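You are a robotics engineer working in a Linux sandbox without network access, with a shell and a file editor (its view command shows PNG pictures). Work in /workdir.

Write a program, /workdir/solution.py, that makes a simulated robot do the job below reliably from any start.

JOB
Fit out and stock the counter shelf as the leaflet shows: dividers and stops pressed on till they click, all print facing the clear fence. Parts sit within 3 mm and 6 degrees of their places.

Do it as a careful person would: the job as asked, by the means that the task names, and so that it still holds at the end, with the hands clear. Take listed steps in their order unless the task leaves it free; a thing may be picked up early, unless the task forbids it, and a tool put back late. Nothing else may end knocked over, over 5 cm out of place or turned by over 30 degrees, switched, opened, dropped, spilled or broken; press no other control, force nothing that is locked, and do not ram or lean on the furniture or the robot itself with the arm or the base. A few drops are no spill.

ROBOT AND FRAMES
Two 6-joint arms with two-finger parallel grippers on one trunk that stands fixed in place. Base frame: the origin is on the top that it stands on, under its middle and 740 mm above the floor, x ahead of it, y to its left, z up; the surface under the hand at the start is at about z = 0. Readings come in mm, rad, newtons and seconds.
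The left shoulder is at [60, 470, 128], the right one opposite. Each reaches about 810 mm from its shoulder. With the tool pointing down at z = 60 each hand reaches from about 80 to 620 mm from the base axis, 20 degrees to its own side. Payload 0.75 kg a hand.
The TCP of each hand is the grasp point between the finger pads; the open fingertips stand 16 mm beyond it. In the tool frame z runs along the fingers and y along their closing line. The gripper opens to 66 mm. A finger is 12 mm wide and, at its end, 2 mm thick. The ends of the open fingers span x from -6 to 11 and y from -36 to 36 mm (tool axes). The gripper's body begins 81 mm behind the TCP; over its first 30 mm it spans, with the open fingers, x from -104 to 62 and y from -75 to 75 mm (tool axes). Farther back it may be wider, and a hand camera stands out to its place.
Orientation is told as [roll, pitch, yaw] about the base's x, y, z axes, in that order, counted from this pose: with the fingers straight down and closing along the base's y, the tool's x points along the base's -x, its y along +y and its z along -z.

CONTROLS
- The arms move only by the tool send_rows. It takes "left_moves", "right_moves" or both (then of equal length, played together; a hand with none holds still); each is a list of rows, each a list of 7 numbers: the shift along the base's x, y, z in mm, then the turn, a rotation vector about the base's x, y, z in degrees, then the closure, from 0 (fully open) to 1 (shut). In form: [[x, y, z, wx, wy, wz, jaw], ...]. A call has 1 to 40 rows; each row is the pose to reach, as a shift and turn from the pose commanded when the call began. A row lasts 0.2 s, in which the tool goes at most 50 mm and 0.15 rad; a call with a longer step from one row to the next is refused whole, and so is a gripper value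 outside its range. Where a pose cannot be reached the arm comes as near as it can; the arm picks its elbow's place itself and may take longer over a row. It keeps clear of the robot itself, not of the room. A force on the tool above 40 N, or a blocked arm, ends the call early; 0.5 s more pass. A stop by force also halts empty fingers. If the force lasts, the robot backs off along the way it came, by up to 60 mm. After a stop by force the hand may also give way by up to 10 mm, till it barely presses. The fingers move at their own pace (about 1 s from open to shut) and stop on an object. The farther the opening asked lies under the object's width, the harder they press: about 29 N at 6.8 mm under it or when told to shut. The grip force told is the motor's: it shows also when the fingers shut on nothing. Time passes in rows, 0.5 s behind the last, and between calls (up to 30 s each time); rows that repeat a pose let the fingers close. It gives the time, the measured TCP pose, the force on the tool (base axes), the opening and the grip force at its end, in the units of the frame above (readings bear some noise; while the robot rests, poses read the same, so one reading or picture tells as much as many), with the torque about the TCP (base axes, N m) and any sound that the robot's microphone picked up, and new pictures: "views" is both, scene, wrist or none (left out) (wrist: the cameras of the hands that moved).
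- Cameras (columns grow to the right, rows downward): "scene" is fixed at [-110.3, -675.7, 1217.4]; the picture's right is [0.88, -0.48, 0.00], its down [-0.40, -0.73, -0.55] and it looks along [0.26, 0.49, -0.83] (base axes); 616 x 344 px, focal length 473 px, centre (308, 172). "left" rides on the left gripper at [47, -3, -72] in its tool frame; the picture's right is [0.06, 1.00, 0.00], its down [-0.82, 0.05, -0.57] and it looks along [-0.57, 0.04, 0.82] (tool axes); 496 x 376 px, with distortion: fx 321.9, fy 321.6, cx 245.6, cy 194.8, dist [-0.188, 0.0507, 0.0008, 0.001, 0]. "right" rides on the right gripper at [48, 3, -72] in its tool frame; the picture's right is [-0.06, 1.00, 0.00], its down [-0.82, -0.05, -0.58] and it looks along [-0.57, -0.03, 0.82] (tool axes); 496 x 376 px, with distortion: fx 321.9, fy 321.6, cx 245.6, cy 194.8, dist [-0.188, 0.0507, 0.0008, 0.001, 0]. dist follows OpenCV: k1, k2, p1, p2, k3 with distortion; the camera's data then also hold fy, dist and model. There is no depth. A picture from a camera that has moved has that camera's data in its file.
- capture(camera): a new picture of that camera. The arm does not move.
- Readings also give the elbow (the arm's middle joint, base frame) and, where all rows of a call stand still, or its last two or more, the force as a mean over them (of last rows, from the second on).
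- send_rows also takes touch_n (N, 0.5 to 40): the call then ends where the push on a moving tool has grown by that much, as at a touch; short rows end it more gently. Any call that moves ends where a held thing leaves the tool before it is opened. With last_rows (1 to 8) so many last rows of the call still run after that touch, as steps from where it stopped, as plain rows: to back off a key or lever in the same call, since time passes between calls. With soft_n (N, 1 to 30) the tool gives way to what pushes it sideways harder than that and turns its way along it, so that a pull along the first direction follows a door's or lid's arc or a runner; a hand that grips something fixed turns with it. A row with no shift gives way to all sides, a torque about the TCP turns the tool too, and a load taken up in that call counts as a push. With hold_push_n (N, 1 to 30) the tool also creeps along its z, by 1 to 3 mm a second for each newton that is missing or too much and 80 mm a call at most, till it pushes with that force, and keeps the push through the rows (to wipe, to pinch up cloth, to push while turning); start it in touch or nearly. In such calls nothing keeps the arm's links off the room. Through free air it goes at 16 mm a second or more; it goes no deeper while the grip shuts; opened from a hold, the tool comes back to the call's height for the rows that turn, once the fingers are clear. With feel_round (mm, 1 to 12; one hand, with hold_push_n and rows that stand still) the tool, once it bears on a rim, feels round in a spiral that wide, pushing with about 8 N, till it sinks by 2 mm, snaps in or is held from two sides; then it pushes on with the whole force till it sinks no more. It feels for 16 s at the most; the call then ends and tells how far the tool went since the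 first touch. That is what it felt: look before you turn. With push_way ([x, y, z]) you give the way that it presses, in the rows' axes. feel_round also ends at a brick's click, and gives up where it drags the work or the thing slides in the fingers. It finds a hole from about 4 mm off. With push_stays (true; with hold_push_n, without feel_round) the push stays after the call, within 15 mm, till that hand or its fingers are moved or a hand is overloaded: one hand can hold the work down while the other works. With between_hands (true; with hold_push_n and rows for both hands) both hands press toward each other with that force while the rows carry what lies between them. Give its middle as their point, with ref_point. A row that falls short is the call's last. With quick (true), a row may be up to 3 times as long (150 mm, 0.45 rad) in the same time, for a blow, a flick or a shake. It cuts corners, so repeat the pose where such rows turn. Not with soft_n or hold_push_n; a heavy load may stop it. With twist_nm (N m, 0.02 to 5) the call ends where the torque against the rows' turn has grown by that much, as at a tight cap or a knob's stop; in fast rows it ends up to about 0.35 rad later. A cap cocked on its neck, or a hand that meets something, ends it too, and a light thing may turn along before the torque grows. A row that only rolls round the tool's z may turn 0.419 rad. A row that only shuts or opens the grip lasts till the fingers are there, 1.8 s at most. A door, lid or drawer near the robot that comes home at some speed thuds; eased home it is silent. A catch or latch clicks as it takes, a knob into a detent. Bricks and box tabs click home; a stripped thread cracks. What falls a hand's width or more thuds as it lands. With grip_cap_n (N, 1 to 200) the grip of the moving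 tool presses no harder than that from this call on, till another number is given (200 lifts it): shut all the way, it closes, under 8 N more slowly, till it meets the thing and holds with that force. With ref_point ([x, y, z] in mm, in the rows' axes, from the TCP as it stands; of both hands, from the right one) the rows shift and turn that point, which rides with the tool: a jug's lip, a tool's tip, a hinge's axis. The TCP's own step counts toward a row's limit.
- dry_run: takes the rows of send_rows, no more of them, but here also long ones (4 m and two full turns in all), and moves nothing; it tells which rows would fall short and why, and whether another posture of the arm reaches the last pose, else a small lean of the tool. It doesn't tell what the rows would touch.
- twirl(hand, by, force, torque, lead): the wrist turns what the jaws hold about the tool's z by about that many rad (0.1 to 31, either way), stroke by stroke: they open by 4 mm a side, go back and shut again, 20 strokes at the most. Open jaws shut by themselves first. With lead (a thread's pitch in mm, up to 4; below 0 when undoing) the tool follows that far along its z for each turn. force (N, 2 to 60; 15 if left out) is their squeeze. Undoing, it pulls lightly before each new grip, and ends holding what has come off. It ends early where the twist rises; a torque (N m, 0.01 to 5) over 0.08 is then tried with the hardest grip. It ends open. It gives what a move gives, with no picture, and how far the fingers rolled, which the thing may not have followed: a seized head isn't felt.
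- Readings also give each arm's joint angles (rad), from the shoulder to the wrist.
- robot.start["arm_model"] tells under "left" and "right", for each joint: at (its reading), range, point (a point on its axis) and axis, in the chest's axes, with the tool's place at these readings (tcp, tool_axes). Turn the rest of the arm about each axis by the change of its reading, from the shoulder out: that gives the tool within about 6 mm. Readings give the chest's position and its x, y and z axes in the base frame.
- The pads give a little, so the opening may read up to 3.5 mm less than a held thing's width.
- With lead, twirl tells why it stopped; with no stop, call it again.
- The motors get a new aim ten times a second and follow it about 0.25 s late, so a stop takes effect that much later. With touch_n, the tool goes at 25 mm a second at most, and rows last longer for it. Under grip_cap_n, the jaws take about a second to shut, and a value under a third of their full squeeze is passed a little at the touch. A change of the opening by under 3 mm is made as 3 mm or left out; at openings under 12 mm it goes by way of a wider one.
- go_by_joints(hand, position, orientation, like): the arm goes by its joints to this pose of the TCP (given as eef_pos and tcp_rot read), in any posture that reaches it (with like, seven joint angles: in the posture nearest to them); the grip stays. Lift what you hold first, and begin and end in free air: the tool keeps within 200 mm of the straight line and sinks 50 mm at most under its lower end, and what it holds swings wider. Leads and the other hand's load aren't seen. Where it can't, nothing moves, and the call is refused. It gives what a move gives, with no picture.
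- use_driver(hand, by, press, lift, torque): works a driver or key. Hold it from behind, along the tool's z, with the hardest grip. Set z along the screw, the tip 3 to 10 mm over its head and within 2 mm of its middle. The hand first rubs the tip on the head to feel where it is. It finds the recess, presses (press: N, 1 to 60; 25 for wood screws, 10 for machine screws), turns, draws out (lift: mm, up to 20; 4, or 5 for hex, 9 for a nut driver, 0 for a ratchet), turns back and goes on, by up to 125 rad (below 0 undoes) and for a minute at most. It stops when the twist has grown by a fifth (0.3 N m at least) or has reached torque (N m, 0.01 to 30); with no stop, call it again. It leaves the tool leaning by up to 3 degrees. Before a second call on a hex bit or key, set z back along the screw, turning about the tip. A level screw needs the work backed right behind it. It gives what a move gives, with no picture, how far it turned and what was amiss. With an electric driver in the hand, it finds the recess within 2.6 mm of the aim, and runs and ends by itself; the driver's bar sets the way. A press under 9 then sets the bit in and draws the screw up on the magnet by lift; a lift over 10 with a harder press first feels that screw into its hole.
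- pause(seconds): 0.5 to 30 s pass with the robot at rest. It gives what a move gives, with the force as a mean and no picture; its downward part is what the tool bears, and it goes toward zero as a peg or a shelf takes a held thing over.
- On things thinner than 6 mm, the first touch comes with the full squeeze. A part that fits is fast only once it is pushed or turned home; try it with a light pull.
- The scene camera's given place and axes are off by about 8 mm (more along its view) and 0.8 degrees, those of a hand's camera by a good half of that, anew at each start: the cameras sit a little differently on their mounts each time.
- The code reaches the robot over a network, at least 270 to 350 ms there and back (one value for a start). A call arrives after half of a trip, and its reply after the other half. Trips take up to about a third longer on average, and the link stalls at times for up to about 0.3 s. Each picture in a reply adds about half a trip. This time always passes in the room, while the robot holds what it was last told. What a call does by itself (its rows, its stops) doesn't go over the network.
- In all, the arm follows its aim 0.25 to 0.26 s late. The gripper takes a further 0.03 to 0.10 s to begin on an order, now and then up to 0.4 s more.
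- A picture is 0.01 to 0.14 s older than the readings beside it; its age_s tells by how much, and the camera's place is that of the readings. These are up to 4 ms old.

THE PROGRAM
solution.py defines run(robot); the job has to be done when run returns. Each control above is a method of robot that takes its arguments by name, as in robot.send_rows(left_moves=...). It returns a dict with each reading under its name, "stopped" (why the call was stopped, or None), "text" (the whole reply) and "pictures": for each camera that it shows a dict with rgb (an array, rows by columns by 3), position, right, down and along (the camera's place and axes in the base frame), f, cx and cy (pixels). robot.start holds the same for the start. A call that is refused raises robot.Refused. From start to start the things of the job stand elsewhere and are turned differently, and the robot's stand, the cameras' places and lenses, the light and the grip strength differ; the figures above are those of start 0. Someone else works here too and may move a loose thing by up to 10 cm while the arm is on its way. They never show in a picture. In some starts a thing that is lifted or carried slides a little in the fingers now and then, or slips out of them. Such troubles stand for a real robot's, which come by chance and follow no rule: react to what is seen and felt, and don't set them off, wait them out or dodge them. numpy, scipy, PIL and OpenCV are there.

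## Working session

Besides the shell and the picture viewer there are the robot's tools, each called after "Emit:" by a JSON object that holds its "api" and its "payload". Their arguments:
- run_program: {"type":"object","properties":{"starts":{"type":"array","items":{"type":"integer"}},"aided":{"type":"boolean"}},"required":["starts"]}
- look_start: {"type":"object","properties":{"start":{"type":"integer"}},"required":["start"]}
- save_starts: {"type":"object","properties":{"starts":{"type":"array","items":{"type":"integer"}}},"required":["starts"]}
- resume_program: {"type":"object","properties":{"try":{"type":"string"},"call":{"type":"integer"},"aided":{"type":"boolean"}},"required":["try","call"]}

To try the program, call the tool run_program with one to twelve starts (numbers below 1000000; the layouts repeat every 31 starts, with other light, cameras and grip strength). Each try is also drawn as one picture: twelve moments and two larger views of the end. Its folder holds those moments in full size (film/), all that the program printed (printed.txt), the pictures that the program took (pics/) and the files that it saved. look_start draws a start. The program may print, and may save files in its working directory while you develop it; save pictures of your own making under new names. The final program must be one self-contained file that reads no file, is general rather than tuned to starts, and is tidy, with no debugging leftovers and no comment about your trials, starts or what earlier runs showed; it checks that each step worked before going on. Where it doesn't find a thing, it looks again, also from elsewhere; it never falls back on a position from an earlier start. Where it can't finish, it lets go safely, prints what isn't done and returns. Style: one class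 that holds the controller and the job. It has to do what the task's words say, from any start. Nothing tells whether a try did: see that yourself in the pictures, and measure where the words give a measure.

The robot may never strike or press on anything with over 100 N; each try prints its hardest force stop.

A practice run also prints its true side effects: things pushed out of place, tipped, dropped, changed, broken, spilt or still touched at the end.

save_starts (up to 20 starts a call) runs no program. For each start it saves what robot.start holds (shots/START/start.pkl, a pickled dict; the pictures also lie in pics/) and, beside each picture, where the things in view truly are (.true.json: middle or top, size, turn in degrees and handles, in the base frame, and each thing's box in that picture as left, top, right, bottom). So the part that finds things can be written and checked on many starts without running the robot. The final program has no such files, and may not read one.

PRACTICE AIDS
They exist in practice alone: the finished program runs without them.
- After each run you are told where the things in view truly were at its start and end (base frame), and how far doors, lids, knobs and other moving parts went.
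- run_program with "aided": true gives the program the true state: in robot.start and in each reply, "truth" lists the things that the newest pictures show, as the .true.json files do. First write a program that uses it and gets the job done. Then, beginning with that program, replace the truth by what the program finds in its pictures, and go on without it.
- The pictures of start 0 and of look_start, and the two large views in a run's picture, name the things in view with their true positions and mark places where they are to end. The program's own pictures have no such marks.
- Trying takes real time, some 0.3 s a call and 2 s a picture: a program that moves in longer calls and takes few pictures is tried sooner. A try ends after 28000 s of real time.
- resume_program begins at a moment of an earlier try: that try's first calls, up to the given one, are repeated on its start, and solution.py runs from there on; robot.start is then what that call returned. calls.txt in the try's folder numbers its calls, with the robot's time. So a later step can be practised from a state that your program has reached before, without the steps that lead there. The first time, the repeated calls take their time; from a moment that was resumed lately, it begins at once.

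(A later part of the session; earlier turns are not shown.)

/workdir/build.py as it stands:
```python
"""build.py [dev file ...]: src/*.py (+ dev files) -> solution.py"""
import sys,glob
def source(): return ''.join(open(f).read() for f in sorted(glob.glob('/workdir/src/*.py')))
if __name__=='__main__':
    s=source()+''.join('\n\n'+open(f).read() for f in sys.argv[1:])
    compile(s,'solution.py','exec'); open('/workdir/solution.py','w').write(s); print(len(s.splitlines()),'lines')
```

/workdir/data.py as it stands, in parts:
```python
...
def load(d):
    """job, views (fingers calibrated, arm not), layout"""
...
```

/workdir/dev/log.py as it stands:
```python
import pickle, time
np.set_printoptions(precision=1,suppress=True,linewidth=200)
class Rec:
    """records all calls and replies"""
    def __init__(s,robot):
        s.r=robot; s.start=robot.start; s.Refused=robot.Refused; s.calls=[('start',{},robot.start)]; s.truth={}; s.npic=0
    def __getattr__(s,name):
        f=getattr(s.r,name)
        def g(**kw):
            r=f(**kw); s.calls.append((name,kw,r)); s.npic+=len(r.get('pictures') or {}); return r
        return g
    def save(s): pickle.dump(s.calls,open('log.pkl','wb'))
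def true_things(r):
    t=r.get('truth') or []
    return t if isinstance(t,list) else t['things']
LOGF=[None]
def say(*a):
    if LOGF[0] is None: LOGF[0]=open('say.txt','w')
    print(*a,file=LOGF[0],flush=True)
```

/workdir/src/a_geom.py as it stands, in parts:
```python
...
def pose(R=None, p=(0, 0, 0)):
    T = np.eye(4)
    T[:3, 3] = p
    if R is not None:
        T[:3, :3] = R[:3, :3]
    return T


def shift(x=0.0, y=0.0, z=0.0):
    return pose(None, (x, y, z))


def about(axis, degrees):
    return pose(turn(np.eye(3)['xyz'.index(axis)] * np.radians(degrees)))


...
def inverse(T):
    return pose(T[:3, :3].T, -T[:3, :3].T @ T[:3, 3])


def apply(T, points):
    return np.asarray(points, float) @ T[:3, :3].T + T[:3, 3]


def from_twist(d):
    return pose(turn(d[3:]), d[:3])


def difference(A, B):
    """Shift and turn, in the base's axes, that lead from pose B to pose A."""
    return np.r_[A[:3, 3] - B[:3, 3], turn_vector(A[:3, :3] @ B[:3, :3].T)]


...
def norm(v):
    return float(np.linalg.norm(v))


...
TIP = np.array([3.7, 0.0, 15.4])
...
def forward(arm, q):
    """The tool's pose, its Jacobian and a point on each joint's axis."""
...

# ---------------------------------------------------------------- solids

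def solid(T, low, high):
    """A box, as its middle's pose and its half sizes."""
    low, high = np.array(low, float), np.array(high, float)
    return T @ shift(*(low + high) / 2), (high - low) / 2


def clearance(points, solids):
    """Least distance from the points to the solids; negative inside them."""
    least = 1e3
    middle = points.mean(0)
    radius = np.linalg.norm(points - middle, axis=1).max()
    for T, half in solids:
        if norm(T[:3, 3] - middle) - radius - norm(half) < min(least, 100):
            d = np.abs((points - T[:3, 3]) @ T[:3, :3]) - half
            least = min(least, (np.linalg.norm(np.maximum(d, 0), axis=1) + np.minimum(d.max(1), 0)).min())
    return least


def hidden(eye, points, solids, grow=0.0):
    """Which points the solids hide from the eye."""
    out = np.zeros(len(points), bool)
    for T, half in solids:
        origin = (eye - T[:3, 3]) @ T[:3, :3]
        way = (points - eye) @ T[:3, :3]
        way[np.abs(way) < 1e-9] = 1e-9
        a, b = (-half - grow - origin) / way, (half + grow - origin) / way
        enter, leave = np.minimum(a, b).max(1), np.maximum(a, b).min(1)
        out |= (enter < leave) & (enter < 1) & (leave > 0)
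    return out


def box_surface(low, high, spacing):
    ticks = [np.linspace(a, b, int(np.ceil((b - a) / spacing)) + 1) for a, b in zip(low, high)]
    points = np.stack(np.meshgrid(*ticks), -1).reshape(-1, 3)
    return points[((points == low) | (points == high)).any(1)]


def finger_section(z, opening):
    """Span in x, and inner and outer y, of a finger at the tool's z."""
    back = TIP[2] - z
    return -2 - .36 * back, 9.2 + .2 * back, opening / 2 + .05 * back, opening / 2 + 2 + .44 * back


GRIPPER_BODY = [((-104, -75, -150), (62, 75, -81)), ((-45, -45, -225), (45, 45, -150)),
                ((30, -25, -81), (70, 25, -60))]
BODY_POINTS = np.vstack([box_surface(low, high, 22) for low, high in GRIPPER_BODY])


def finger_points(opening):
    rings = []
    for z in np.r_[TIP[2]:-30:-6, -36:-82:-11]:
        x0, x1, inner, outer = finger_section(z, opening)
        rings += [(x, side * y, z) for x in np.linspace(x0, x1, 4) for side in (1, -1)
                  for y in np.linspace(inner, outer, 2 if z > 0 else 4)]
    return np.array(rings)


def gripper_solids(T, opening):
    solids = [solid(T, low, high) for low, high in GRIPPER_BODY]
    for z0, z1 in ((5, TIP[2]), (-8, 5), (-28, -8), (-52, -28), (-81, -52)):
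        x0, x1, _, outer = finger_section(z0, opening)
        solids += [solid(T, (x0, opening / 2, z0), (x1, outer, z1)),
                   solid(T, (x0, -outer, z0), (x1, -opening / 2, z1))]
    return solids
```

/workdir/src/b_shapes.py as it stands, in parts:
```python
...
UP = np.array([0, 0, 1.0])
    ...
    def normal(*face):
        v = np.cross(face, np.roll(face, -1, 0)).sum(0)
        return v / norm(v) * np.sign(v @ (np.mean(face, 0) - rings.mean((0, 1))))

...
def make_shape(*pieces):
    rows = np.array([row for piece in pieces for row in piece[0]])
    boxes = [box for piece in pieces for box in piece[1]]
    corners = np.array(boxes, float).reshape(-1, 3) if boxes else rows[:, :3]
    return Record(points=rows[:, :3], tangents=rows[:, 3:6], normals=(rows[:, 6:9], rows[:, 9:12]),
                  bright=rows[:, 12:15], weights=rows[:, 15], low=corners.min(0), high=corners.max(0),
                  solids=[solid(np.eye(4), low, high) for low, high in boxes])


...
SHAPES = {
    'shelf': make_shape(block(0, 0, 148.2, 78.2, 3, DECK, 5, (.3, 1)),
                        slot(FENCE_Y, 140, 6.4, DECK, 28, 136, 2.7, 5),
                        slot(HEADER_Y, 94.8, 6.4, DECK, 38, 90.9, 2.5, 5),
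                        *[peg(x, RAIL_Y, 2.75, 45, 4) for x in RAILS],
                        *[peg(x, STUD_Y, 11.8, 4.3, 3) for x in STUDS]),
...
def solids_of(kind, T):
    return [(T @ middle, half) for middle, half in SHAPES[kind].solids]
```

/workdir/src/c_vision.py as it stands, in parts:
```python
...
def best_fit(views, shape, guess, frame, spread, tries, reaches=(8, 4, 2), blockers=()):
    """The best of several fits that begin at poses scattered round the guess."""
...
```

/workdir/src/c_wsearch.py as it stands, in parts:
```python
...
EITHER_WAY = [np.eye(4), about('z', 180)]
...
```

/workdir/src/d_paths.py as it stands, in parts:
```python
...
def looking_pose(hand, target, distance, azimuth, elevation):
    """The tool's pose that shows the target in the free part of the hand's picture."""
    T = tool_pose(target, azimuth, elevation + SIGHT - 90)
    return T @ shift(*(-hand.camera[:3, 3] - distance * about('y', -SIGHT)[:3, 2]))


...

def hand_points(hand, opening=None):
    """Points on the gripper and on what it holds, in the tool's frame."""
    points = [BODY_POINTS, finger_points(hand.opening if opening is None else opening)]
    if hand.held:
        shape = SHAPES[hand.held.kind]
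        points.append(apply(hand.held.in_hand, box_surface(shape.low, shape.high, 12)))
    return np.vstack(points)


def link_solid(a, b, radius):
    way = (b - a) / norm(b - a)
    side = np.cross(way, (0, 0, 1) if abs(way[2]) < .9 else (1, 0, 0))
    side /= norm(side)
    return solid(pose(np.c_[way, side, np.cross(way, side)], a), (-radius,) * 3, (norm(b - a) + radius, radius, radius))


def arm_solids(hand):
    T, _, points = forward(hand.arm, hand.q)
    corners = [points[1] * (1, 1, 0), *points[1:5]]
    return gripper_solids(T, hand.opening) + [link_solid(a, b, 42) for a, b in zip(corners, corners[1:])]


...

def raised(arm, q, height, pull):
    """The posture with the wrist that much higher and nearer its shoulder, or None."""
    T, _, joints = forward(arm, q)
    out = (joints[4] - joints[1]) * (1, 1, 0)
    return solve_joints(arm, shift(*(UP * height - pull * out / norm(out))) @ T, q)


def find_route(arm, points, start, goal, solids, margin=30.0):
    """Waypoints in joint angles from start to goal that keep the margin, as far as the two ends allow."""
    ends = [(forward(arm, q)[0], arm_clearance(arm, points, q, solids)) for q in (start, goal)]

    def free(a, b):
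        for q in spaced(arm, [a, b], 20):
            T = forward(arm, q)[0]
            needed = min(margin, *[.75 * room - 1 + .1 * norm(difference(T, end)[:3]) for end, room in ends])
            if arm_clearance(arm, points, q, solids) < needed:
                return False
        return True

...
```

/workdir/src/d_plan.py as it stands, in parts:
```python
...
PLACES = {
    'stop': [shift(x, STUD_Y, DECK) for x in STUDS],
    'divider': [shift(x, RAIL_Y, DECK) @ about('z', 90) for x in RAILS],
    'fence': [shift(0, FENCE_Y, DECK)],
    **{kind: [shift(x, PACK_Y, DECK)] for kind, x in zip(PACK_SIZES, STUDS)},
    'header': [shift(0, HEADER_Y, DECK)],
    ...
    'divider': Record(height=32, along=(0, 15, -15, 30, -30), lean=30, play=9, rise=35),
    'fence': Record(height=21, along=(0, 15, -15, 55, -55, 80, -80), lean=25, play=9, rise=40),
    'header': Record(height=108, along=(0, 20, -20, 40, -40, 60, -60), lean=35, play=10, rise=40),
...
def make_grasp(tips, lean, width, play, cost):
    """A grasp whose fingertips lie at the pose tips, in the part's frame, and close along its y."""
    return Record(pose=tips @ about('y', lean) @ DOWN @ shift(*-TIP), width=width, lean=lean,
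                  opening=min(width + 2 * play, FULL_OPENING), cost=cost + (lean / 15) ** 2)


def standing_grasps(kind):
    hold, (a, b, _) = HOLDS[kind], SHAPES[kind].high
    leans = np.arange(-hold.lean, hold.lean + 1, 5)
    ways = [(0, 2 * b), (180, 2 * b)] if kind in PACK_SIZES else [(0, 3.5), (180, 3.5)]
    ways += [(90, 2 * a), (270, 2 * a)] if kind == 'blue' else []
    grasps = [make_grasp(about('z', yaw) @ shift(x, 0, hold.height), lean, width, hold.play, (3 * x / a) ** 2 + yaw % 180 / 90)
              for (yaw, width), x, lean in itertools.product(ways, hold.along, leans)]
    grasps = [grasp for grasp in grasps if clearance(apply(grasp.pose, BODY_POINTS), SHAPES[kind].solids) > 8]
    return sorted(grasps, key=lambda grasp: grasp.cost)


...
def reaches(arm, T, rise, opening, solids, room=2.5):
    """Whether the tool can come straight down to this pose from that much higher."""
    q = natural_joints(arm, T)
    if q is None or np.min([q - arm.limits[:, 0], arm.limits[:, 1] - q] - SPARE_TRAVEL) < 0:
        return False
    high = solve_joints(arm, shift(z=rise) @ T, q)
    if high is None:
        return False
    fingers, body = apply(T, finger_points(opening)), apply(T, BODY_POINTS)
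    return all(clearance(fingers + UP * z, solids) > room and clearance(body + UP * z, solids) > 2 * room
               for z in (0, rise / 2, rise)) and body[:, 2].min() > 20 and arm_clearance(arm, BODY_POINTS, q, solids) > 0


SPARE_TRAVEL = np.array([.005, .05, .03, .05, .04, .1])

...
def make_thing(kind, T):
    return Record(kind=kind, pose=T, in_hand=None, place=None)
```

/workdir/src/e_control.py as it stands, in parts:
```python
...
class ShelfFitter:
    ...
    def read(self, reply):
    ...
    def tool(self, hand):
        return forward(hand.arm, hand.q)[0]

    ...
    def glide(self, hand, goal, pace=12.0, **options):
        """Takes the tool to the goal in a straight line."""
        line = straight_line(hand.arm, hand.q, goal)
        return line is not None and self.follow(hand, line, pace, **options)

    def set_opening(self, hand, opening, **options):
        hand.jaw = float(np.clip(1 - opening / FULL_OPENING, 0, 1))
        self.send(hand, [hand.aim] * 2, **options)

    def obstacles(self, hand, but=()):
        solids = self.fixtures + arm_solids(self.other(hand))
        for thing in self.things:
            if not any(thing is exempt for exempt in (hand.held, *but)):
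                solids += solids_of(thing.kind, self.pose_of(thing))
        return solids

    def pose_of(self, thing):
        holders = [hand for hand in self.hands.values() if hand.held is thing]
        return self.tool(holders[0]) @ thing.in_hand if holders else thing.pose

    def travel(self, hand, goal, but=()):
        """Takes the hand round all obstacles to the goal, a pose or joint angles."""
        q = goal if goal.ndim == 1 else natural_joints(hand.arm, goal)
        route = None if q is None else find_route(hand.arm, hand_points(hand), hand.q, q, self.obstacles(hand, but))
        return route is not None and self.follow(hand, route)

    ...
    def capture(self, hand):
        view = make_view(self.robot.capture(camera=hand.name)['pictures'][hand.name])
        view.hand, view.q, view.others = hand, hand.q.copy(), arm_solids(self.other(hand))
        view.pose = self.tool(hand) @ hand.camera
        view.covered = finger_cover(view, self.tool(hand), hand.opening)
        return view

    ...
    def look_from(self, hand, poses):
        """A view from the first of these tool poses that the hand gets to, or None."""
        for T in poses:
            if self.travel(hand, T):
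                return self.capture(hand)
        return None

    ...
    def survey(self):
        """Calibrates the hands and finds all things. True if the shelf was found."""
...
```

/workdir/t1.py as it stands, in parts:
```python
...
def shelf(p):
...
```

View /workdir/start0/pics/000_scene.png

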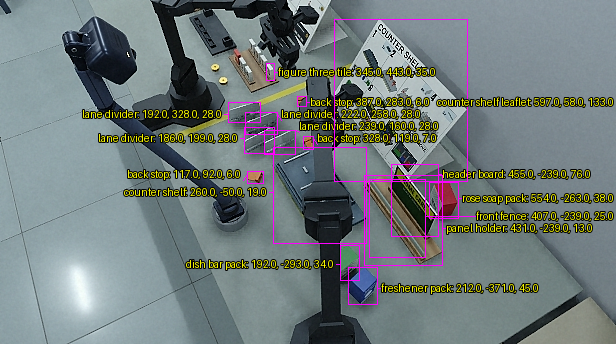

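```bash
cd /workdir && python3 - <<'E'
import re
s=open('src/a_geom.py').read()
a=s.index('def finger_section'); 
s=s[:a]+'''def finger_section(z, opening):
    """Span in x, and inner and outer y, of a finger at the tool's z."""
    back = min(TIP[2] - z, 68)
    return -2 - .42 * back, 9.2 + .28 * back, opening / 2 + .05 * back, opening / 2 + 2 + .42 * back


GRIPPER_BODY = [((-30, -75, -99), (20, 75, -74)), ((-42, -60, -102), (28, 60, -92)), ((18, -13, -94), (63, 13, -66)),
                ((-118, -28, -138), (14, 28, -96)), ((-43, -43, -228), (43, 43, -135))]
BODY_POINTS = np.vstack([box_surface(low, high, 20) for low, high in GRIPPER_BODY])


def finger_points(opening):
    rings = []
    for z in np.r_[TIP[2]:-30:-6, -36:-76:-12]:
        x0, x1, inner, outer = finger_section(z, opening)
        rings += [(x, side * y, z) for x in np.linspace(x0, x1, 4) for side in (1, -1)
                  for y in np.linspace(inner, outer, 2 if z > 0 else 4)]
    return np.array(rings)


def gripper_solids(T, opening):
    solids = [solid(T, low, high) for low, high in GRIPPER_BODY]
    for z0, z1 in ((10, TIP[2]), (2, 10), (-10, 2), (-28, -10), (-50, -28), (-74, -50)):
        x0, x1, _, outer = finger_section(z0, opening)
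        solids += [solid(T, (x0, opening / 2, z0), (x1, outer, z1)),
                   solid(T, (x0, -outer, z0), (x1, -opening / 2, z1))]
    return solids
'''
open('src/a_geom.py','w').write(s)
s=open('src/d_plan.py').read()
s=s.replace("along=(0, 15, -15, 55, -55, 80, -80), lean=25","along=(0, 15, -15, 55, -55, 80, -80, 100, -100, 115, -115), lean=25")
open('src/d_plan.py','w').write(s)
E
grep -n "finger_section" src/*.py | head; (python3 t17.py 0 > o0.txt &  python3 t17.py 1 > o1.txt; wait); sort -n o0.txt o1.txt
```

```text
src/a_geom.py:181:def finger_section(z, opening):
src/a_geom.py:195:        x0, x1, inner, outer = finger_section(z, opening)
src/a_geom.py:204:        x0, x1, _, outer = finger_section(z0, opening)
src/c_vision.py:46:            x0, x1, inner, outer = finger_section(z, opening)
0 st 1/2 0/3 0/-- > 0/0 0/0 2/0 | di 0/-- 0/-- 0/-- 0/-- > 0/1 0/0 --/0 --/0 | fe 0 | gr 0 | bl 0 | re 0 | he 0
1 st 0/-- 0/-- 0/-- > 0/0 0/0 0/0 | di 0/-- 0/-- 0/-- 0/-- > --/0 0/0 0/0 0/-- | fe 0 | gr 3 (--/3>1/0) | bl 0 | re 1 | he 0
2 st 0/0 --/0 --/0 > --/0 --/0 --/2 | di 0/0 0/0 0/0 0/-- > --/0 --/0 --/0 --/7 | fe 0 | gr 0 | bl 0 | re 0 | he 0
3 st 0/-- 0/6 2/0 > 0/0 0/0 0/0 | di 0/-- 0/-- 0/-- 0/-- > --/0 0/0 0/0 0/-- | fe 0 | gr 0 | bl 0 | re 0 | he 5 (--/0>--/1)
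4 st 0/-- 0/-- 0/-- > 0/0 0/0 0/0 | di 0/-- 0/-- 0/-- 0/-- > 0/-- 0/0 0/0 --/0 | fe 0 | gr 0 | bl 0 | re 0 | he 0
5 st 0/-- 3/0 0/8 > --/0 --/0 --/0 | di 0/0 0/0 0/-- 0/-- > 2/0 --/0 --/0 --/0 | fe 0 | gr 0 | bl 0 | re 0 | he 0
6 st 0/-- 0/-- 0/2 > 0/0 0/0 0/0 | di 0/-- 0/-- 0/-- 0/-- > 0/-- 0/0 0/0 --/0 | fe 0 | gr 0 | bl 0 | re 0 | he 0
7 st 0/-- 0/-- 3/0 > 0/0 2/0 --/0 | di 0/-- 0/-- 0/-- 0/-- > 0/0 2/0 --/0 --/0 | fe 0 | gr 0 | bl 0 | re 0 | he 0
8 st 1/-- 2/0 0/-- > 0/0 0/0 --/0 | di 0/-- 0/-- 0/-- 0/-- > 0/0 0/0 --/0 --/0 | fe 0 | gr -- (--/-->0/0) | bl 0 | re 0 | he 0
9 st 2/0 0/-- 0/-- > 0/0 0/0 2/0 | di 0/-- 0/-- 0/-- 0/-- > 0/1 0/0 --/0 --/0 | fe 0 | gr 0 | bl 1 | re  | he 0
10 st 0/-- 0/-- 0/-- > --/0 --/0 --/0 | di 0/0 0/-- 0/-- 0/-- > --/0 --/0 0/0 0/0 | fe 0 | gr 0 | bl 0 | re 0 | he 0
11 st 0/-- 0/-- 0/-- > 0/0 0/0 0/0 | di 1/-- 0/-- 0/-- 0/-- > --/0 0/0 0/0 0/-- | fe 0 | gr 2 | bl 5 (0/5>0/0) | re 1 | he 0
12 st --/-- 0/-- 0/-- > --/0 --/0 2/4 | di 0/-- 0/-- 0/-- 0/-- > --/0 0/0 0/0 0/-- | fe 0 | gr 0 | bl -- (0/3>0/0) | re 0 | he -- (--/0>--/9)
13 st 0/-- 0/-- 0/-- > 0/0 0/0 0/0 | di 0/-- 0/-- 0/-- 0/-- > 2/-- 0/0 0/0 2/0 | fe 0 | gr 0 | bl 0 | re 0 | he -- (--/0>0/--)
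14 st 0/-- 0/-- 0/6 > 0/0 0/0 0/0 | di 0/-- 0/-- 0/-- 0/-- > --/1 0/0 0/0 0/7 | fe 0 | gr 0 | bl 5 (--/5>0/0) | re 0 | he -- (--/0>0/--)
15 st 5/-- 0/-- 0/-- > 0/0 0/0 0/3 | di 0/-- 0/-- 0/-- 0/-- > 0/0 0/0 0/0 0/5 | fe 0 | gr 0 | bl 0 | re 1 | he -- (--/0>0/--)
16 st 0/-- 1/-- 0/-- > 0/0 0/0 0/0 | di 0/-- 0/-- 0/-- 0/-- > 0/-- 0/0 0/0 --/0 | fe 0 | gr 0 | bl 0 | re 0 | he 0
17 st 0/-- 0/-- 0/-- > 0/0 0/0 4/0 | di 0/-- 0/-- 0/-- 0/-- > 0/0 0/0 --/0 --/0 | fe 0 | gr 0 | bl 2 | re 0 | he 0
18 st 0/-- 0/-- 0/-- > 0/0 0/0 0/0 | di 0/-- 0/-- 0/-- 0/-- > 0/-- 0/0 0/0 --/0 | fe 0 | gr 0 | bl 0 | re 0 | he 0
19 st 0/-- 0/-- > 0/0 0/0 0/0 | di 0/-- 0/-- 0/-- 0/-- > 2/-- 0/0 0/0 2/0 | fe 0 | gr 0 | bl 0 | re 0 | he -- (--/0>0/--)
20 st 0/-- 0/1 > --/0 --/0 --/0 | di 0/-- 0/-- 0/-- 0/-- > --/-- 0/0 2/0 --/0 | fe 0 | gr 0 | bl 0 | re 0 | he 0
21 st 0/-- 0/-- 0/-- > 0/0 0/0 0/0 | di 0/-- 0/-- 0/-- 0/-- > 0/5 0/0 0/0 --/1 | fe 0 | gr 2 | bl 0 | re 0 | he 0
22 st 0/-- 2/0 2/2 > 0/0 0/0 4/0 | di 0/-- 0/-- 0/-- 0/-- > 0/0 0/0 --/0 --/0 | fe 3 (--/0>--/3) | gr -- (--/0>0/0) | bl 0 | re 1 | he 0
23 st 0/2 0/-- 0/-- > 0/2 0/0 0/0 | di 0/-- 0/-- 0/-- 0/-- > 0/-- 0/-- 0/0 0/0 | fe 3 (4/0>0/3) | gr 2 | bl -- (--/4>0/0) | re 0 | he 1
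24 st --/0 0/-- 0/5 > 0/0 0/0 2/0 | di 0/-- 0/-- 0/-- 0/-- > 0/1 0/0 --/0 --/0 | fe 0 | gr -- (--/-->0/0) | bl 0 | re 0 | he 0
25 st 0/-- 1/0 0/-- > 0/0 2/0 --/0 | di 0/-- 0/-- 0/-- 0/-- > 0/0 2/0 --/0 --/0 | fe 0 | gr 2 | bl 0 | re 0 | he 0
26 st --/0 0/-- 0/-- > 0/0 0/0 1/0 | di 0/-- 0/-- 0/-- 0/-- > 0/-- 0/0 1/0 --/0 | fe 0 | gr 1 | bl 0 | re 0 | he 0
27 st 1/2 3/2 0/-- > 0/0 2/0 --/0 | di 0/-- 0/-- 0/-- 0/-- > 0/0 2/0 --/0 --/0 | fe 0 | gr 0 | bl 0 | re 0 | he 0
28 st 0/-- 0/-- 0/-- > 0/0 0/0 0/0 | di 0/1 0/-- 0/-- 0/-- > --/-- 0/0 0/0 2/0 | fe 0 | gr 0 | bl 4 (0/4>1/0) | re 0 | he 0
29 st 0/-- 0/-- 0/-- > 0/0 0/0 0/0 | di 0/-- 0/-- 0/-- 0/-- > --/0 0/0 0/0 0/-- | fe 0 | gr -- (--/12>0/0) | bl 0 | re 1 | he 0
30 st 0/-- 0/-- 0/-- > 0/1 0/0 0/0 | di 0/-- 0/-- 0/-- 0/-- > 0/-- 0/0 0/0 --/2 | fe -- (--/0>0/--) | gr 3 (--/0>0/3) | bl 1 | re 4 (--/0>0/4) | he 0
```

```bash
cd /workdir && python3 - <<'E'
s=open('src/a_geom.py').read()
a=s.index('# ---------------------------------------------------------------- solids')
s=s[:a]+'''# ---------------------------------------------------------------- solids
# A solid is a box, held as the matrix that maps the cube from -1 to 1 onto it.

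def solid(T, low, high):
    low, high = np.array(low, float), np.array(high, float)
    return T @ shift(*(low + high) / 2) @ np.diag([*(high - low) / 2, 1])


def box_parts(solids):
    """Middles, axes and half sizes."""
    solids = np.reshape(solids, (-1, 4, 4))
    half = np.linalg.norm(solids[:, :3, :3], axis=1)
    return solids[:, :3, 3], solids[:, :3, :3] / half[:, None], half


def clearance(these, those, enough=60.0):
    """The least gap between two sets of solids, by separating axes; negative where they overlap."""
    (p, A, a), (q, B, b) = box_parts(these), box_parts(those)
    way = np.abs(np.einsum('ijk,jkl->ijl', p[:, None] - q, B)) - b
    i, j = np.nonzero(way.max(2) - np.linalg.norm(a, axis=1)[:, None] < enough)
    if len(i) == 0:
        return enough
    A, a, b = A[i].transpose(0, 2, 1), a[i, :, None], b[j, None, :]
    R, t = A @ B[j], A @ (q[j] - p[i])[..., None]
    S, one, two = np.abs(R), [1, 2, 0], [2, 0, 1]
    own = np.abs(t) - a - (S * b).sum(2, keepdims=True)
    other = np.abs((t * R).sum(1, keepdims=True)) - (S * a).sum(1, keepdims=True) - b
    crossed = (np.abs(t[:, two] * R[:, one] - t[:, one] * R[:, two]) - a[:, one] * S[:, two] - a[:, two] * S[:, one]
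               - b[..., one] * S[..., two] - b[..., two] * S[..., one] - .01) / np.sqrt(np.maximum(1 - R * R, 1e-6))
    return min(enough, np.max([gaps.max((1, 2)) for gaps in (own, other, crossed)], 0).min())


def lowest(solids):
    solids = np.reshape(solids, (-1, 4, 4))
    return (solids[:, 2, 3] - np.abs(solids[:, 2, :3]).sum(1)).min()


def hidden(eye, points, solids, grow=0.0):
    """Which points the solids hide from the eye."""
    out = np.zeros(len(points), bool)
    for middle, axes, half in zip(*box_parts(solids)):
        origin = (eye - middle) @ axes
        way = (points - eye) @ axes
        way[np.abs(way) < 1e-9] = 1e-9
        a, b = (-half - grow - origin) / way, (half + grow - origin) / way
        enter, leave = np.minimum(a, b).max(1), np.maximum(a, b).min(1)
        out |= (enter < leave) & (enter < 1) & (leave > 0)
    return out


def finger_section(z, opening):
    """Span in x, and inner and outer y, of a finger at the tool's z."""
    back = min(TIP[2] - z, 68)
    return -2 - .42 * back, 9.2 + .28 * back, opening / 2 + .05 * back, opening / 2 + 2 + .42 * back


GRIPPER_BODY = np.array([solid(np.eye(4), low, high) for low, high in (
    ((-30, -75, -99), (20, 75, -74)), ((-42, -60, -102), (28, 60, -92)), ((18, -13, -94), (63, 13, -66)),
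    ((-118, -28, -138), (14, 28, -96)), ((-43, -43, -228), (43, 43, -135)))])


def finger_solids(opening):
    solids, levels = [], (TIP[2], 11, 5, -2, -12, -24, -38, -74)
    for z1, z0 in zip(levels, levels[1:]):
        x0, x1, _, outer = finger_section(z0, opening)
        inner = finger_section(z1, opening)[2]
        solids += [solid(np.eye(4), (x0, inner, z0), (x1, outer, z1)), solid(np.eye(4), (x0, -outer, z0), (x1, -inner, z1))]
    return np.array(solids)


def gripper_solids(opening):
    return np.concatenate([GRIPPER_BODY, finger_solids(opening)])
'''
open('src/a_geom.py','w').write(s)

s=open('src/b_shapes.py').read()
s=s.replace("solids=[solid(np.eye(4), low, high) for low, high in boxes])","solids=np.array([solid(np.eye(4), low, high) for low, high in boxes]))")
s=s.replace("    return [(T @ middle, half) for middle, half in SHAPES[kind].solids]","    return list(T @ SHAPES[kind].solids)")
open('src/b_shapes.py','w').write(s)

s=open('src/d_paths.py').read()
a=s.index('def hand_points'); b=s.index('def link_solid')
s=s[:a]+'''def hand_solids(hand):
    """The gripper and what it holds, in the tool's frame."""
    held = solids_of(hand.held.kind, hand.held.in_hand) if hand.held else []
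    return np.array([*gripper_solids(hand.opening), *held])


'''+s[b:]
a=s.index('def arm_solids'); b=s.index('def raised')
s=s[:a]+'''def arm_solids(arm, q, opening):
    T, _, points = forward(arm, q)
    corners = [points[1] * (1, 1, 0), *points[1:5]]
    return [*T @ gripper_solids(opening), *[link_solid(a, b, 42) for a, b in zip(corners, corners[1:])]]


def arm_clearance(arm, carried, q, solids):
    """How far the forearm and the solids that it carries are from the table and from other solids."""
    T, _, joints = forward(arm, q)
    moving = np.array([*T @ carried, link_solid(joints[2], joints[4], 36)])
    return min(clearance(moving, solids), lowest(moving))


'''+s[b:]
s=s.replace("def find_route(arm, points, start","def find_route(arm, carried, start").replace("arm_clearance(arm, points, q, solids)) for","arm_clearance(arm, carried, q, solids)) for").replace("if arm_clearance(arm, points, q, solids) <","if arm_clearance(arm, carried, q, solids) <")
s=s.replace('''as far as the two ends allow."""
''','''as far as the two ends allow."""
    solids = np.array(solids)
''')
open('src/d_paths.py','w').write(s)

s=open('src/d_plan.py').read()
s=s.replace("clearance(apply(grasp.pose, BODY_POINTS), SHAPES[kind].solids)","clearance(grasp.pose @ GRIPPER_BODY, SHAPES[kind].solids)")
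a=s.index("    fingers, body = apply(T, finger_points"); b=s.index("SPARE_TRAVEL = ")
s=s[:a]+'''    fingers, lifts = T @ finger_solids(opening), [shift(z=z) for z in (0, rise / 2, rise)]
    return (clearance([lift @ fingers for lift in lifts], solids) > room
            and clearance([lift @ T @ GRIPPER_BODY for lift in lifts], solids) > 2 * room
            and arm_clearance(arm, GRIPPER_BODY, q, solids) > 0 and lowest(T @ GRIPPER_BODY) > 15)


'''+s[b:]
open('src/d_plan.py','w').write(s)

s=open('src/e_control.py').read()
s=s.replace("arm_solids(self.other(hand))","self.solids_of_arm(self.other(hand))").replace("hand_points(hand)","hand_solids(hand)")
s=s.replace('''    def obstacles(self''','''    def solids_of_arm(self, hand):
        return arm_solids(hand.arm, hand.q, hand.opening)

    def obstacles(self''')
open('src/e_control.py','w').write(s)
E
python3 - <<'E'
import os; os.chdir('/workdir')
exec(open('data.py').read())
rng=np.random.default_rng(0)
from scipy.optimize import minimize
for k in range(8):
    A=solid(from_twist(np.r_[rng.normal(size=3)*20,rng.normal(size=3)]),-rng.uniform(1,30,3),rng.uniform(1,30,3)); B=solid(from_twist(np.r_[rng.normal(size=3)*20,rng.normal(size=3)]),-rng.uniform(1,30,3),rng.uniform(1,30,3))
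    r=minimize(lambda x:((apply(A,x[:3])-apply(B,x[3:]))**2).sum(),np.zeros(6),bounds=[(-1,1)]*6); print(round(clearance([A],[B]),2),round(r.fun**.5,2))
print(clearance([A],[]))
E
(time python3 t17.py 0 > o0.txt &  python3 t17.py 1 > o1.txt; wait); sort -n o0.txt o1.txt
```

```text
28.68 28.71
2.29 2.3
40.25 40.26
-8.1 0.0
31.76 32.3
-4.53 0.0
0.81 0.81
4.16 4.16
60.0
0 st 1/3 0/3 0/-- > 0/0 0/0 2/0 | di 0/-- 0/-- 0/-- 0/-- > 0/1 0/0 --/0 --/0 | fe -- (--/6>0/0) | gr -- (--/10>0/0) | bl 0 | re 0 | he 0
1 st 0/-- 0/-- 0/-- > 0/0 0/0 0/0 | di 0/-- 0/-- 0/-- 0/-- > --/0 0/0 0/0 0/-- | fe -- (8/6>0/0) | gr 3 (--/3>2/0) | bl 0 | re 1 | he 0
2 st 0/0 --/0 --/0 > --/0 --/0 --/2 | di 0/0 0/0 0/0 0/-- > --/0 --/0 --/0 --/7 | fe -- (--/6>--/0) | gr 0 | bl 0 | re 0 | he 0
3 st 0/-- 0/7 2/0 > 0/0 0/0 0/0 | di 0/-- 0/-- 0/-- 0/-- > --/0 0/0 0/0 0/-- | fe -- (--/6>0/0) | gr 0 | bl 0 | re 0 | he 5 (--/0>--/1)
4 st 0/-- 1/-- 0/-- > 0/0 0/0 0/0 | di 0/-- 0/-- 0/-- 0/-- > 0/-- 0/0 0/0 --/0 | fe -- (--/6>0/0) | gr 0 | bl 0 | re 0 | he 0
5 st 0/-- 3/0 0/8 > --/0 --/0 --/0 | di 0/0 0/0 0/-- 0/-- > 2/0 --/0 --/0 --/0 | fe -- (--/5>2/0) | gr 0 | bl 0 | re 0 | he 0
6 st 0/-- 0/-- 0/2 > 0/0 0/0 0/0 | di 0/-- 0/-- 0/-- 0/-- > 0/-- 0/0 0/0 --/0 | fe -- (--/6>0/0) | gr 0 | bl 0 | re 0 | he 0
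7 st 0/-- 0/-- 3/0 > 0/0 2/0 --/0 | di 0/-- 0/-- 0/-- 0/-- > 0/0 2/0 --/0 --/0 | fe -- (--/6>1/0) | gr 0 | bl 0 | re 0 | he 0
8 st 1/-- 2/0 0/-- > 0/0 0/0 --/0 | di 0/-- 0/-- 0/-- 0/-- > 0/0 0/0 --/0 --/0 | fe -- (--/5>1/0) | gr -- (--/-->0/0) | bl 0 | re 0 | he 0
9 st --/0 0/-- 0/-- > 0/0 0/0 2/0 | di 0/-- 0/-- 0/-- 0/-- > 0/1 0/0 --/0 --/0 | fe -- (6/6>0/0) | gr 0 | bl 1 | re  | he 0
10 st 0/-- 0/-- 0/-- > --/0 --/0 --/0 | di 0/0 0/-- 0/-- 0/-- > --/0 --/0 0/0 0/0 | fe -- (--/5>0/0) | gr 0 | bl 0 | re 0 | he 0
11 st 0/-- 0/-- 0/-- > 0/0 0/0 0/0 | di 1/-- 0/-- 0/-- 0/-- > --/0 0/0 0/0 0/-- | fe -- (--/6>0/0) | gr 2 | bl 5 (0/5>0/0) | re 1 | he 0
12 st --/-- 0/-- 1/-- > --/0 --/0 2/4 | di 0/-- 0/-- 0/-- 0/-- > --/0 0/0 0/0 0/-- | fe -- (--/6>0/0) | gr 0 | bl -- (0/3>0/0) | re 0 | he -- (--/0>--/9)
13 st 0/-- 0/-- 0/-- > 0/0 0/0 0/0 | di 0/-- 0/-- 0/-- 0/-- > 2/-- 0/0 0/0 2/0 | fe -- (--/5>0/0) | gr 0 | bl 0 | re 0 | he -- (--/0>0/--)
14 st 1/-- 0/-- 0/6 > 0/0 0/0 0/0 | di 0/-- 0/-- 0/-- 0/-- > --/1 0/0 0/0 0/7 | fe -- (--/5>0/0) | gr 0 | bl 5 (--/5>0/0) | re 0 | he -- (--/0>0/--)
15 st 5/-- 0/-- 0/-- > 0/0 0/0 0/3 | di 0/-- 0/-- 0/-- 0/-- > 0/0 0/0 0/0 0/5 | fe -- (--/5>1/0) | gr 0 | bl 0 | re 1 | he -- (--/0>0/--)
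16 st 0/-- 1/-- 0/-- > 0/0 0/0 0/0 | di 0/-- 0/-- 0/-- 0/-- > 0/-- 0/0 0/0 --/0 | fe -- (--/6>0/0) | gr 0 | bl 0 | re 0 | he 0
17 st 0/-- 0/-- 0/-- > 0/0 0/0 4/0 | di 0/-- 0/-- 0/-- 0/-- > 0/0 0/0 --/0 --/0 | fe -- (--/6>0/0) | gr 0 | bl 2 | re 0 | he 0
18 st 0/-- 0/-- 0/-- > 0/0 0/0 0/0 | di 0/-- 0/-- 0/-- 0/-- > 0/-- 0/0 0/0 --/0 | fe -- (--/6>0/0) | gr 0 | bl 0 | re 0 | he 0
19 st 0/-- 0/-- > 0/0 0/0 0/0 | di 0/-- 0/-- 0/-- 0/-- > 2/-- 0/0 0/0 2/0 | fe -- (9/6>0/0) | gr 0 | bl 0 | re 0 | he -- (--/0>0/--)
20 st 0/-- 0/1 > --/0 --/0 --/0 | di 0/-- 0/-- 0/-- 0/-- > --/-- 0/0 2/0 --/0 | fe -- (--/6>--/0) | gr 0 | bl 0 | re 0 | he 0
21 st 0/-- 0/-- 0/-- > 0/0 0/0 0/0 | di 0/-- 0/-- 0/-- 0/-- > 0/5 0/0 0/0 --/1 | fe -- (--/6>0/0) | gr 2 | bl 0 | re 0 | he 0
22 st 0/-- 2/0 2/2 > 0/0 0/0 4/0 | di 0/-- 0/-- 0/-- 0/-- > 0/0 0/0 --/0 --/0 | fe -- (--/5>--/3) | gr -- (--/0>0/0) | bl 0 | re 1 | he 0
23 st 0/2 0/-- 0/-- > 0/2 0/0 0/0 | di 0/-- 0/-- 0/-- 0/-- > 0/-- 0/-- 0/0 0/0 | fe -- (6/5>0/3) | gr 2 | bl -- (--/4>0/0) | re 0 | he 1
24 st --/0 0/-- 0/5 > 0/0 0/0 2/0 | di 0/-- 0/-- 0/-- 0/-- > 0/1 0/0 --/0 --/0 | fe -- (--/5>0/0) | gr -- (--/-->0/0) | bl 0 | re 0 | he 0
25 st 0/-- 1/0 0/-- > 0/0 2/0 --/0 | di 0/-- 0/-- 0/-- 0/-- > 0/0 2/0 --/0 --/0 | fe -- (--/5>1/0) | gr 2 | bl 0 | re 0 | he 0
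26 st --/0 0/-- 0/-- > 0/0 0/0 1/0 | di 0/-- 0/-- 0/-- 0/-- > 0/-- 0/0 1/0 --/0 | fe -- (--/5>--/0) | gr 2 | bl 0 | re 0 | he 0
27 st 3/-- 3/2 0/-- > 0/0 2/0 --/0 | di 0/-- 0/-- 0/-- 0/-- > 0/0 2/0 --/0 --/0 | fe -- (--/6>1/0) | gr 0 | bl 0 | re 0 | he 0
28 st 0/-- 0/-- 0/-- > 0/0 0/0 0/0 | di 0/1 0/-- 0/-- 0/-- > --/-- 0/0 0/0 2/0 | fe -- (--/5>--/0) | gr 0 | bl 4 (0/4>1/0) | re 0 | he 0
29 st 0/-- 0/-- 0/-- > 0/0 0/0 0/0 | di 0/-- 0/-- 0/-- 0/-- > --/0 0/0 0/0 0/-- | fe -- (6/5>0/0) | gr -- (--/12>0/0) | bl 0 | re 1 | he 0
30 st 0/-- 0/-- 0/-- > 0/1 0/0 0/0 | di 0/-- 0/-- 0/-- 0/-- > 0/-- 0/0 0/0 --/2 | fe -- (--/-->0/--) | gr 7 (--/0>0/7) | bl 1 | re 4 (--/0>0/4) | he 0
real	0m19.557s
user	0m19.497s
sys	0m0.040s
```

```bash
cd /workdir && cat >> dev/log.py <<'E'
def save_state(j,name='state.pkl'):
    for v in j.views: v.slopes=v.tints=None
    pickle.dump({k:v for k,v in vars(j).items() if k not in('robot','reply')},open(name,'wb'))
def load_state(path,robot):
    j=ShelfFitter.__new__(ShelfFitter); vars(j).update(pickle.load(open(path,'rb'))); j.robot=robot; j.read(robot.start); return j
KIND={'counter shelf':'shelf','front fence':'fence','header board':'header','dish bar pack':'green','freshener pack':'blue','rose soap pack':'red','lane divider':'divider','back stop':'stop','panel holder':'holder'}
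def true_pose(t):
    k=KIND.get(t['name']); c=t['centre']
    if k=='stop': return shift(*c)@about('z',t['yaw'])@about('x',t['tilt'])@shift(z=-21)
    return shift(c[0],c[1],t['foot_top_z'][0])@about('z',t['yaw']+(90 if k=='divider' else 0))
def layout(C):
    out=[]
    for n,k,r in C:
        for t in true_things(r):
            if not any(o['name']==t['name'] and norm(np.array(o['centre'])-t['centre'])<5 for o in out): out.append(t)
    return out
def shot(view,name): cv2.imwrite(name+'.png',view.rgb[...,::-1])
E
cat > dev/cal.py <<'E'
def run(robot):
    rec=Rec(robot); j=ShelfFitter(rec)
    try:
        say(j.survey())
        L=layout(rec.calls); G=j.shelf.pose@inverse(true_pose([t for t in L if t['name']=='counter shelf'][0]))
        j.things+=[make_thing(KIND[t['name']],G@true_pose(t)) for t in L if t['name'] in KIND and t['name']!='counter shelf']
        j.G=G; say(G,[t.kind for t in j.things],len(rec.calls)); save_state(j)
        try: say(len(open('/workdir/build.py').read()))
        except Exception as e: say('read',e)
    finally: rec.save()
E
python3 build.py dev/log.py dev/cal.py
```

```text
1162 lines
```

Emit:
{"api": "run_program", "payload": {"starts": [4], "aided": true}}

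```text
start 4: the program ran to its end; ended at 160 s after 82 calls; force stops 0; side effects: none; picture: runs/014_start4/film.png
truly, at the start (base frame, mm): counter shelf middle [260.0, 0.0, 19.0], turned -90.0 degrees; front fence middle [414.0, -216.0, 25.0], turned -90.0 degrees; header board middle [462.0, -216.0, 76.0], turned -90.0 degrees; dish bar pack middle [346.0, -312.0, 34.0], turned 113.0 degrees; freshener pack middle [116.0, -179.0, 45.0], turned 161.0 degrees; rose soap pack middle [304.0, -202.0, 38.0], turned -175.0 degrees; lane divider middle [161.0, 215.0, 28.0], turned -88.0 degrees; lane divider middle [244.0, 253.0, 28.0], turned -92.0 degrees; lane divider middle [242.0, 304.0, 28.0], turned -96.0 degrees; lane divider middle [247.0, 383.0, 28.0], turned -81.0 degrees; back stop middle [470.0, 159.0, 6.0], turned 87.0 degrees; back stop middle [97.0, 264.0, 6.0], turned 84.0 degrees; back stop middle [385.0, 183.0, 6.0], turned -145.0 degrees; panel holder middle [438.0, -216.0, 13.0], turned -90.0 degrees; counter shelf leaflet middle [612.0, 118.0, 133.0], turned -91.0 degrees; figure three tile middle [345.0, 493.0, 35.0], turned -90.0 degrees
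truly, at the end (base frame, mm): counter shelf middle [260.0, 0.0, 19.0], turned -90.0 degrees; front fence middle [414.0, -216.0, 25.0], turned -90.0 degrees; header board middle [462.0, -216.0, 76.0], turned -90.0 degrees; dish bar pack middle [346.0, -312.0, 34.0], turned 113.0 degrees; freshener pack middle [116.0, -179.0, 45.0], turned 161.0 degrees; rose soap pack middle [304.0, -202.0, 38.0], turned -175.0 degrees; lane divider middle [161.0, 215.0, 28.0], turned -88.0 degrees; lane divider middle [244.0, 253.0, 28.0], turned -92.0 degrees; lane divider middle [242.0, 304.0, 28.0], turned -96.0 degrees; lane divider middle [247.0, 383.0, 28.0], turned -81.0 degrees; back stop middle [470.0, 159.0, 6.0], turned 87.0 degrees; back stop middle [97.0, 264.0, 6.0], turned 84.0 degrees; back stop middle [385.0, 183.0, 6.0], turned -145.0 degrees; figure three tile middle [345.0, 493.0, 35.0], turned -90.0 degrees; figure one tile middle [345.0, 541.0, 35.0], turned -90.0 degrees; figure four tile middle [275.0, 517.0, 35.0], turned -90.0 degrees
```

```bash
cd /workdir && ls runs/014_start4; cat runs/014_start4/say.txt; tail -3 runs/014_start4/calls.txt
```

```text
calls.txt
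film
film.png
log.pkl
pics
printed.txt
say.txt
solution.py
state.pkl
True
[[ 1.   0.   0.  -0.5]
 [-0.   1.   0.  -0.7]
 [ 0.   0.   1.   0. ]
 [ 0.   0.   0.   1. ]] ['shelf', 'fence', 'header', 'green', 'blue', 'red', 'divider', 'divider', 'divider', 'divider', 'stop', 'stop', 'stop', 'holder'] 83
386
80 155.6 s send_rows
81 155.9 s capture
82 159.8 s send_rows
```

```bash
cd /workdir && cat > dev/x1.py <<'E'
def run(robot):
    rec=Rec(robot); j=load_state('/workdir/runs/014_start4/state.pkl',rec); L,R=j.left,j.right
    def err(h,T): d=difference(T,j.tool(h)); return np.r_[d[:3],np.degrees(d[3:])].round(2).tolist()
    def settle(h,T,n=3):
        for k in range(n):
            j.glide(h,T); say('  settle',err(h,T),j.reply[h.name+'_contact_force'])
    def tru(kind,T):
        ts=[j.G@true_pose(t) for t in true_things(j.reply if 0 else rec.calls[-1][2]) if KIND.get(t['name'])==kind]
        return min(ts,key=lambda A:norm(A[:3,3]-T[:3,3])) if ts else np.eye(4)
    def dd(A,B): d=difference(A,B); return np.r_[d[:3],np.degrees(d[3:])].round(2).tolist()
    try:
        th=[t for t in j.things if t.kind=='divider'][1]
        goal=j.shelf.pose@PLACES['divider'][1]
        for yaw in (0,180):
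            g=make_grasp(about('z',yaw)@shift(-25,0,35),0,3.5,9,0)
            if reaches(L.arm,th.pose@g.pose,35,g.opening,j.obstacles(L,[th])) and (th.pose@g.pose)[0,0]<0: break
        say('yaw',yaw,(th.pose@g.pose)[:3,:3])
        j.set_opening(L,40)
        say(j.travel(L,shift(z=70)@th.pose@g.pose)); settle(L,shift(z=70)@th.pose@g.pose,2)
        v=j.capture(L); shot(v,'a0')
        f=best_fit([v],SHAPES['divider'],th.pose,th.pose,(4,4,3,.01,.01,.05),5); say('fit',f.score,f.count,dd(f.pose,th.pose)); th.pose=f.pose
        j.set_opening(L,g.opening); say(j.reply['text'])
        settle(L,shift(z=25)@th.pose@g.pose,2)
        v=j.capture(L); shot(v,'a1')
        f=best_fit([v],SHAPES['divider'],th.pose,th.pose,(2,2,2,.01,.01,.03),3); say('fit',f.score,f.count,dd(f.pose,th.pose))
        settle(L,th.pose@g.pose,3)
        j.set_opening(L,0); say(j.reply['text']); j.set_opening(L,0); say(j.reply['text'])
        v=j.capture(L); shot(v,'a2')
        L.held=th; th.in_hand=inverse(j.tool(L))@th.pose; say('in hand',th.in_hand)
        settle(L,shift(z=60)@j.tool(L),1); say(j.reply['text'])
        v=j.capture(L); shot(v,'a3')
        for E in EITHER_WAY:
            T=goal@E@inverse(th.in_hand)
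            if T[0,0]<0: goal=goal@E; break
        say(j.travel(L,shift(z=50)@T)); settle(L,shift(z=14)@T,3)
        v=j.capture(L); shot(v,'a4')
        bl=solids_of('divider',j.pose_of(th))
        f=best_fit([v],SHAPES['shelf'],j.shelf.pose,j.shelf.pose,(3,3,3,.01,.01,.01),5,blockers=bl); say('shelf',f.score,f.count,dd(f.pose,j.shelf.pose))
        f2=best_fit([v],SHAPES['divider'],j.pose_of(th),j.tool(L),(2,.7,2,.01,.03,.01),5); say('held',f2.score,f2.count,dd(f2.pose,j.pose_of(th)),'truth',dd(tru('divider',f2.pose),j.pose_of(th)),dd(tru('shelf',f.pose),j.shelf.pose))
        mid=goal[:3,3]+UP*25
        for k,(az,el) in enumerate(((90,25),(60,35))):
            w=j.look_from(R,[looking_pose(R,mid,d,az,el+e) for d,e in ((200,0),(240,0),(280,10),(320,15))])
            if w: shot(w,f'b{k}'); j.views.append(w)
        j.local=f.pose; j.goal=f.pose@inverse(j.shelf.pose)@goal; save_state(j)
    finally: rec.save()
E
python3 build.py dev/log.py dev/x1.py
```

```text
1197 lines
```

Emit:
{"api": "resume_program", "payload": {"try": "014_start4", "call": 82, "aided": true}}

```text
start 4: the program ran to its end; ended at 198 s after 27 calls; force stops 0; side effects: ln divider1 is still touched; picture: runs/015_start4/film.png
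truly, at the start (base frame, mm): counter shelf middle [260.0, 0.0, 19.0], turned -90.0 degrees; front fence middle [414.0, -216.0, 25.0], turned -90.0 degrees; header board middle [462.0, -216.0, 76.0], turned -90.0 degrees; dish bar pack middle [346.0, -312.0, 34.0], turned 113.0 degrees; freshener pack middle [116.0, -179.0, 45.0], turned 161.0 degrees; rose soap pack middle [304.0, -202.0, 38.0], turned -175.0 degrees; lane divider middle [161.0, 215.0, 28.0], turned -88.0 degrees; lane divider middle [244.0, 253.0, 28.0], turned -92.0 degrees; lane divider middle [242.0, 304.0, 28.0], turned -96.0 degrees; lane divider middle [247.0, 383.0, 28.0], turned -81.0 degrees; back stop middle [470.0, 159.0, 6.0], turned 87.0 degrees; back stop middle [97.0, 264.0, 6.0], turned 84.0 degrees; back stop middle [385.0, 183.0, 6.0], turned -145.0 degrees; panel holder middle [438.0, -216.0, 13.0], turned -90.0 degrees; counter shelf leaflet middle [612.0, 118.0, 133.0], turned -91.0 degrees; figure three tile middle [345.0, 493.0, 35.0], turned -90.0 degrees
truly, at the end (base frame, mm): counter shelf middle [260.0, 0.0, 19.0], turned -90.0 degrees; front fence middle [414.0, -216.0, 25.0], turned -90.0 degrees; header board middle [462.0, -216.0, 76.0], turned -90.0 degrees; dish bar pack middle [346.0, -312.0, 34.0], turned 113.0 degrees; freshener pack middle [116.0, -179.0, 45.0], turned 161.0 degrees; rose soap pack middle [304.0, -202.0, 38.0], turned -175.0 degrees; lane divider middle [161.0, 215.0, 28.0], turned -88.0 degrees; lane divider middle [259.0, 26.0, 57.0], turned -90.0 degrees; lane divider middle [242.0, 304.0, 28.0], turned -96.0 degrees; lane divider middle [247.0, 383.0, 28.0], turned -81.0 degrees; back stop middle [470.0, 159.0, 6.0], turned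 87.0 degrees; back stop middle [97.0, 264.0, 6.0], turned 84.0 degrees; back stop middle [385.0, 183.0, 6.0], turned -145.0 degrees; panel holder middle [438.0, -216.0, 13.0], turned -90.0 degrees; counter shelf leaflet middle [612.0, 118.0, 133.0], turned -91.0 degrees
```

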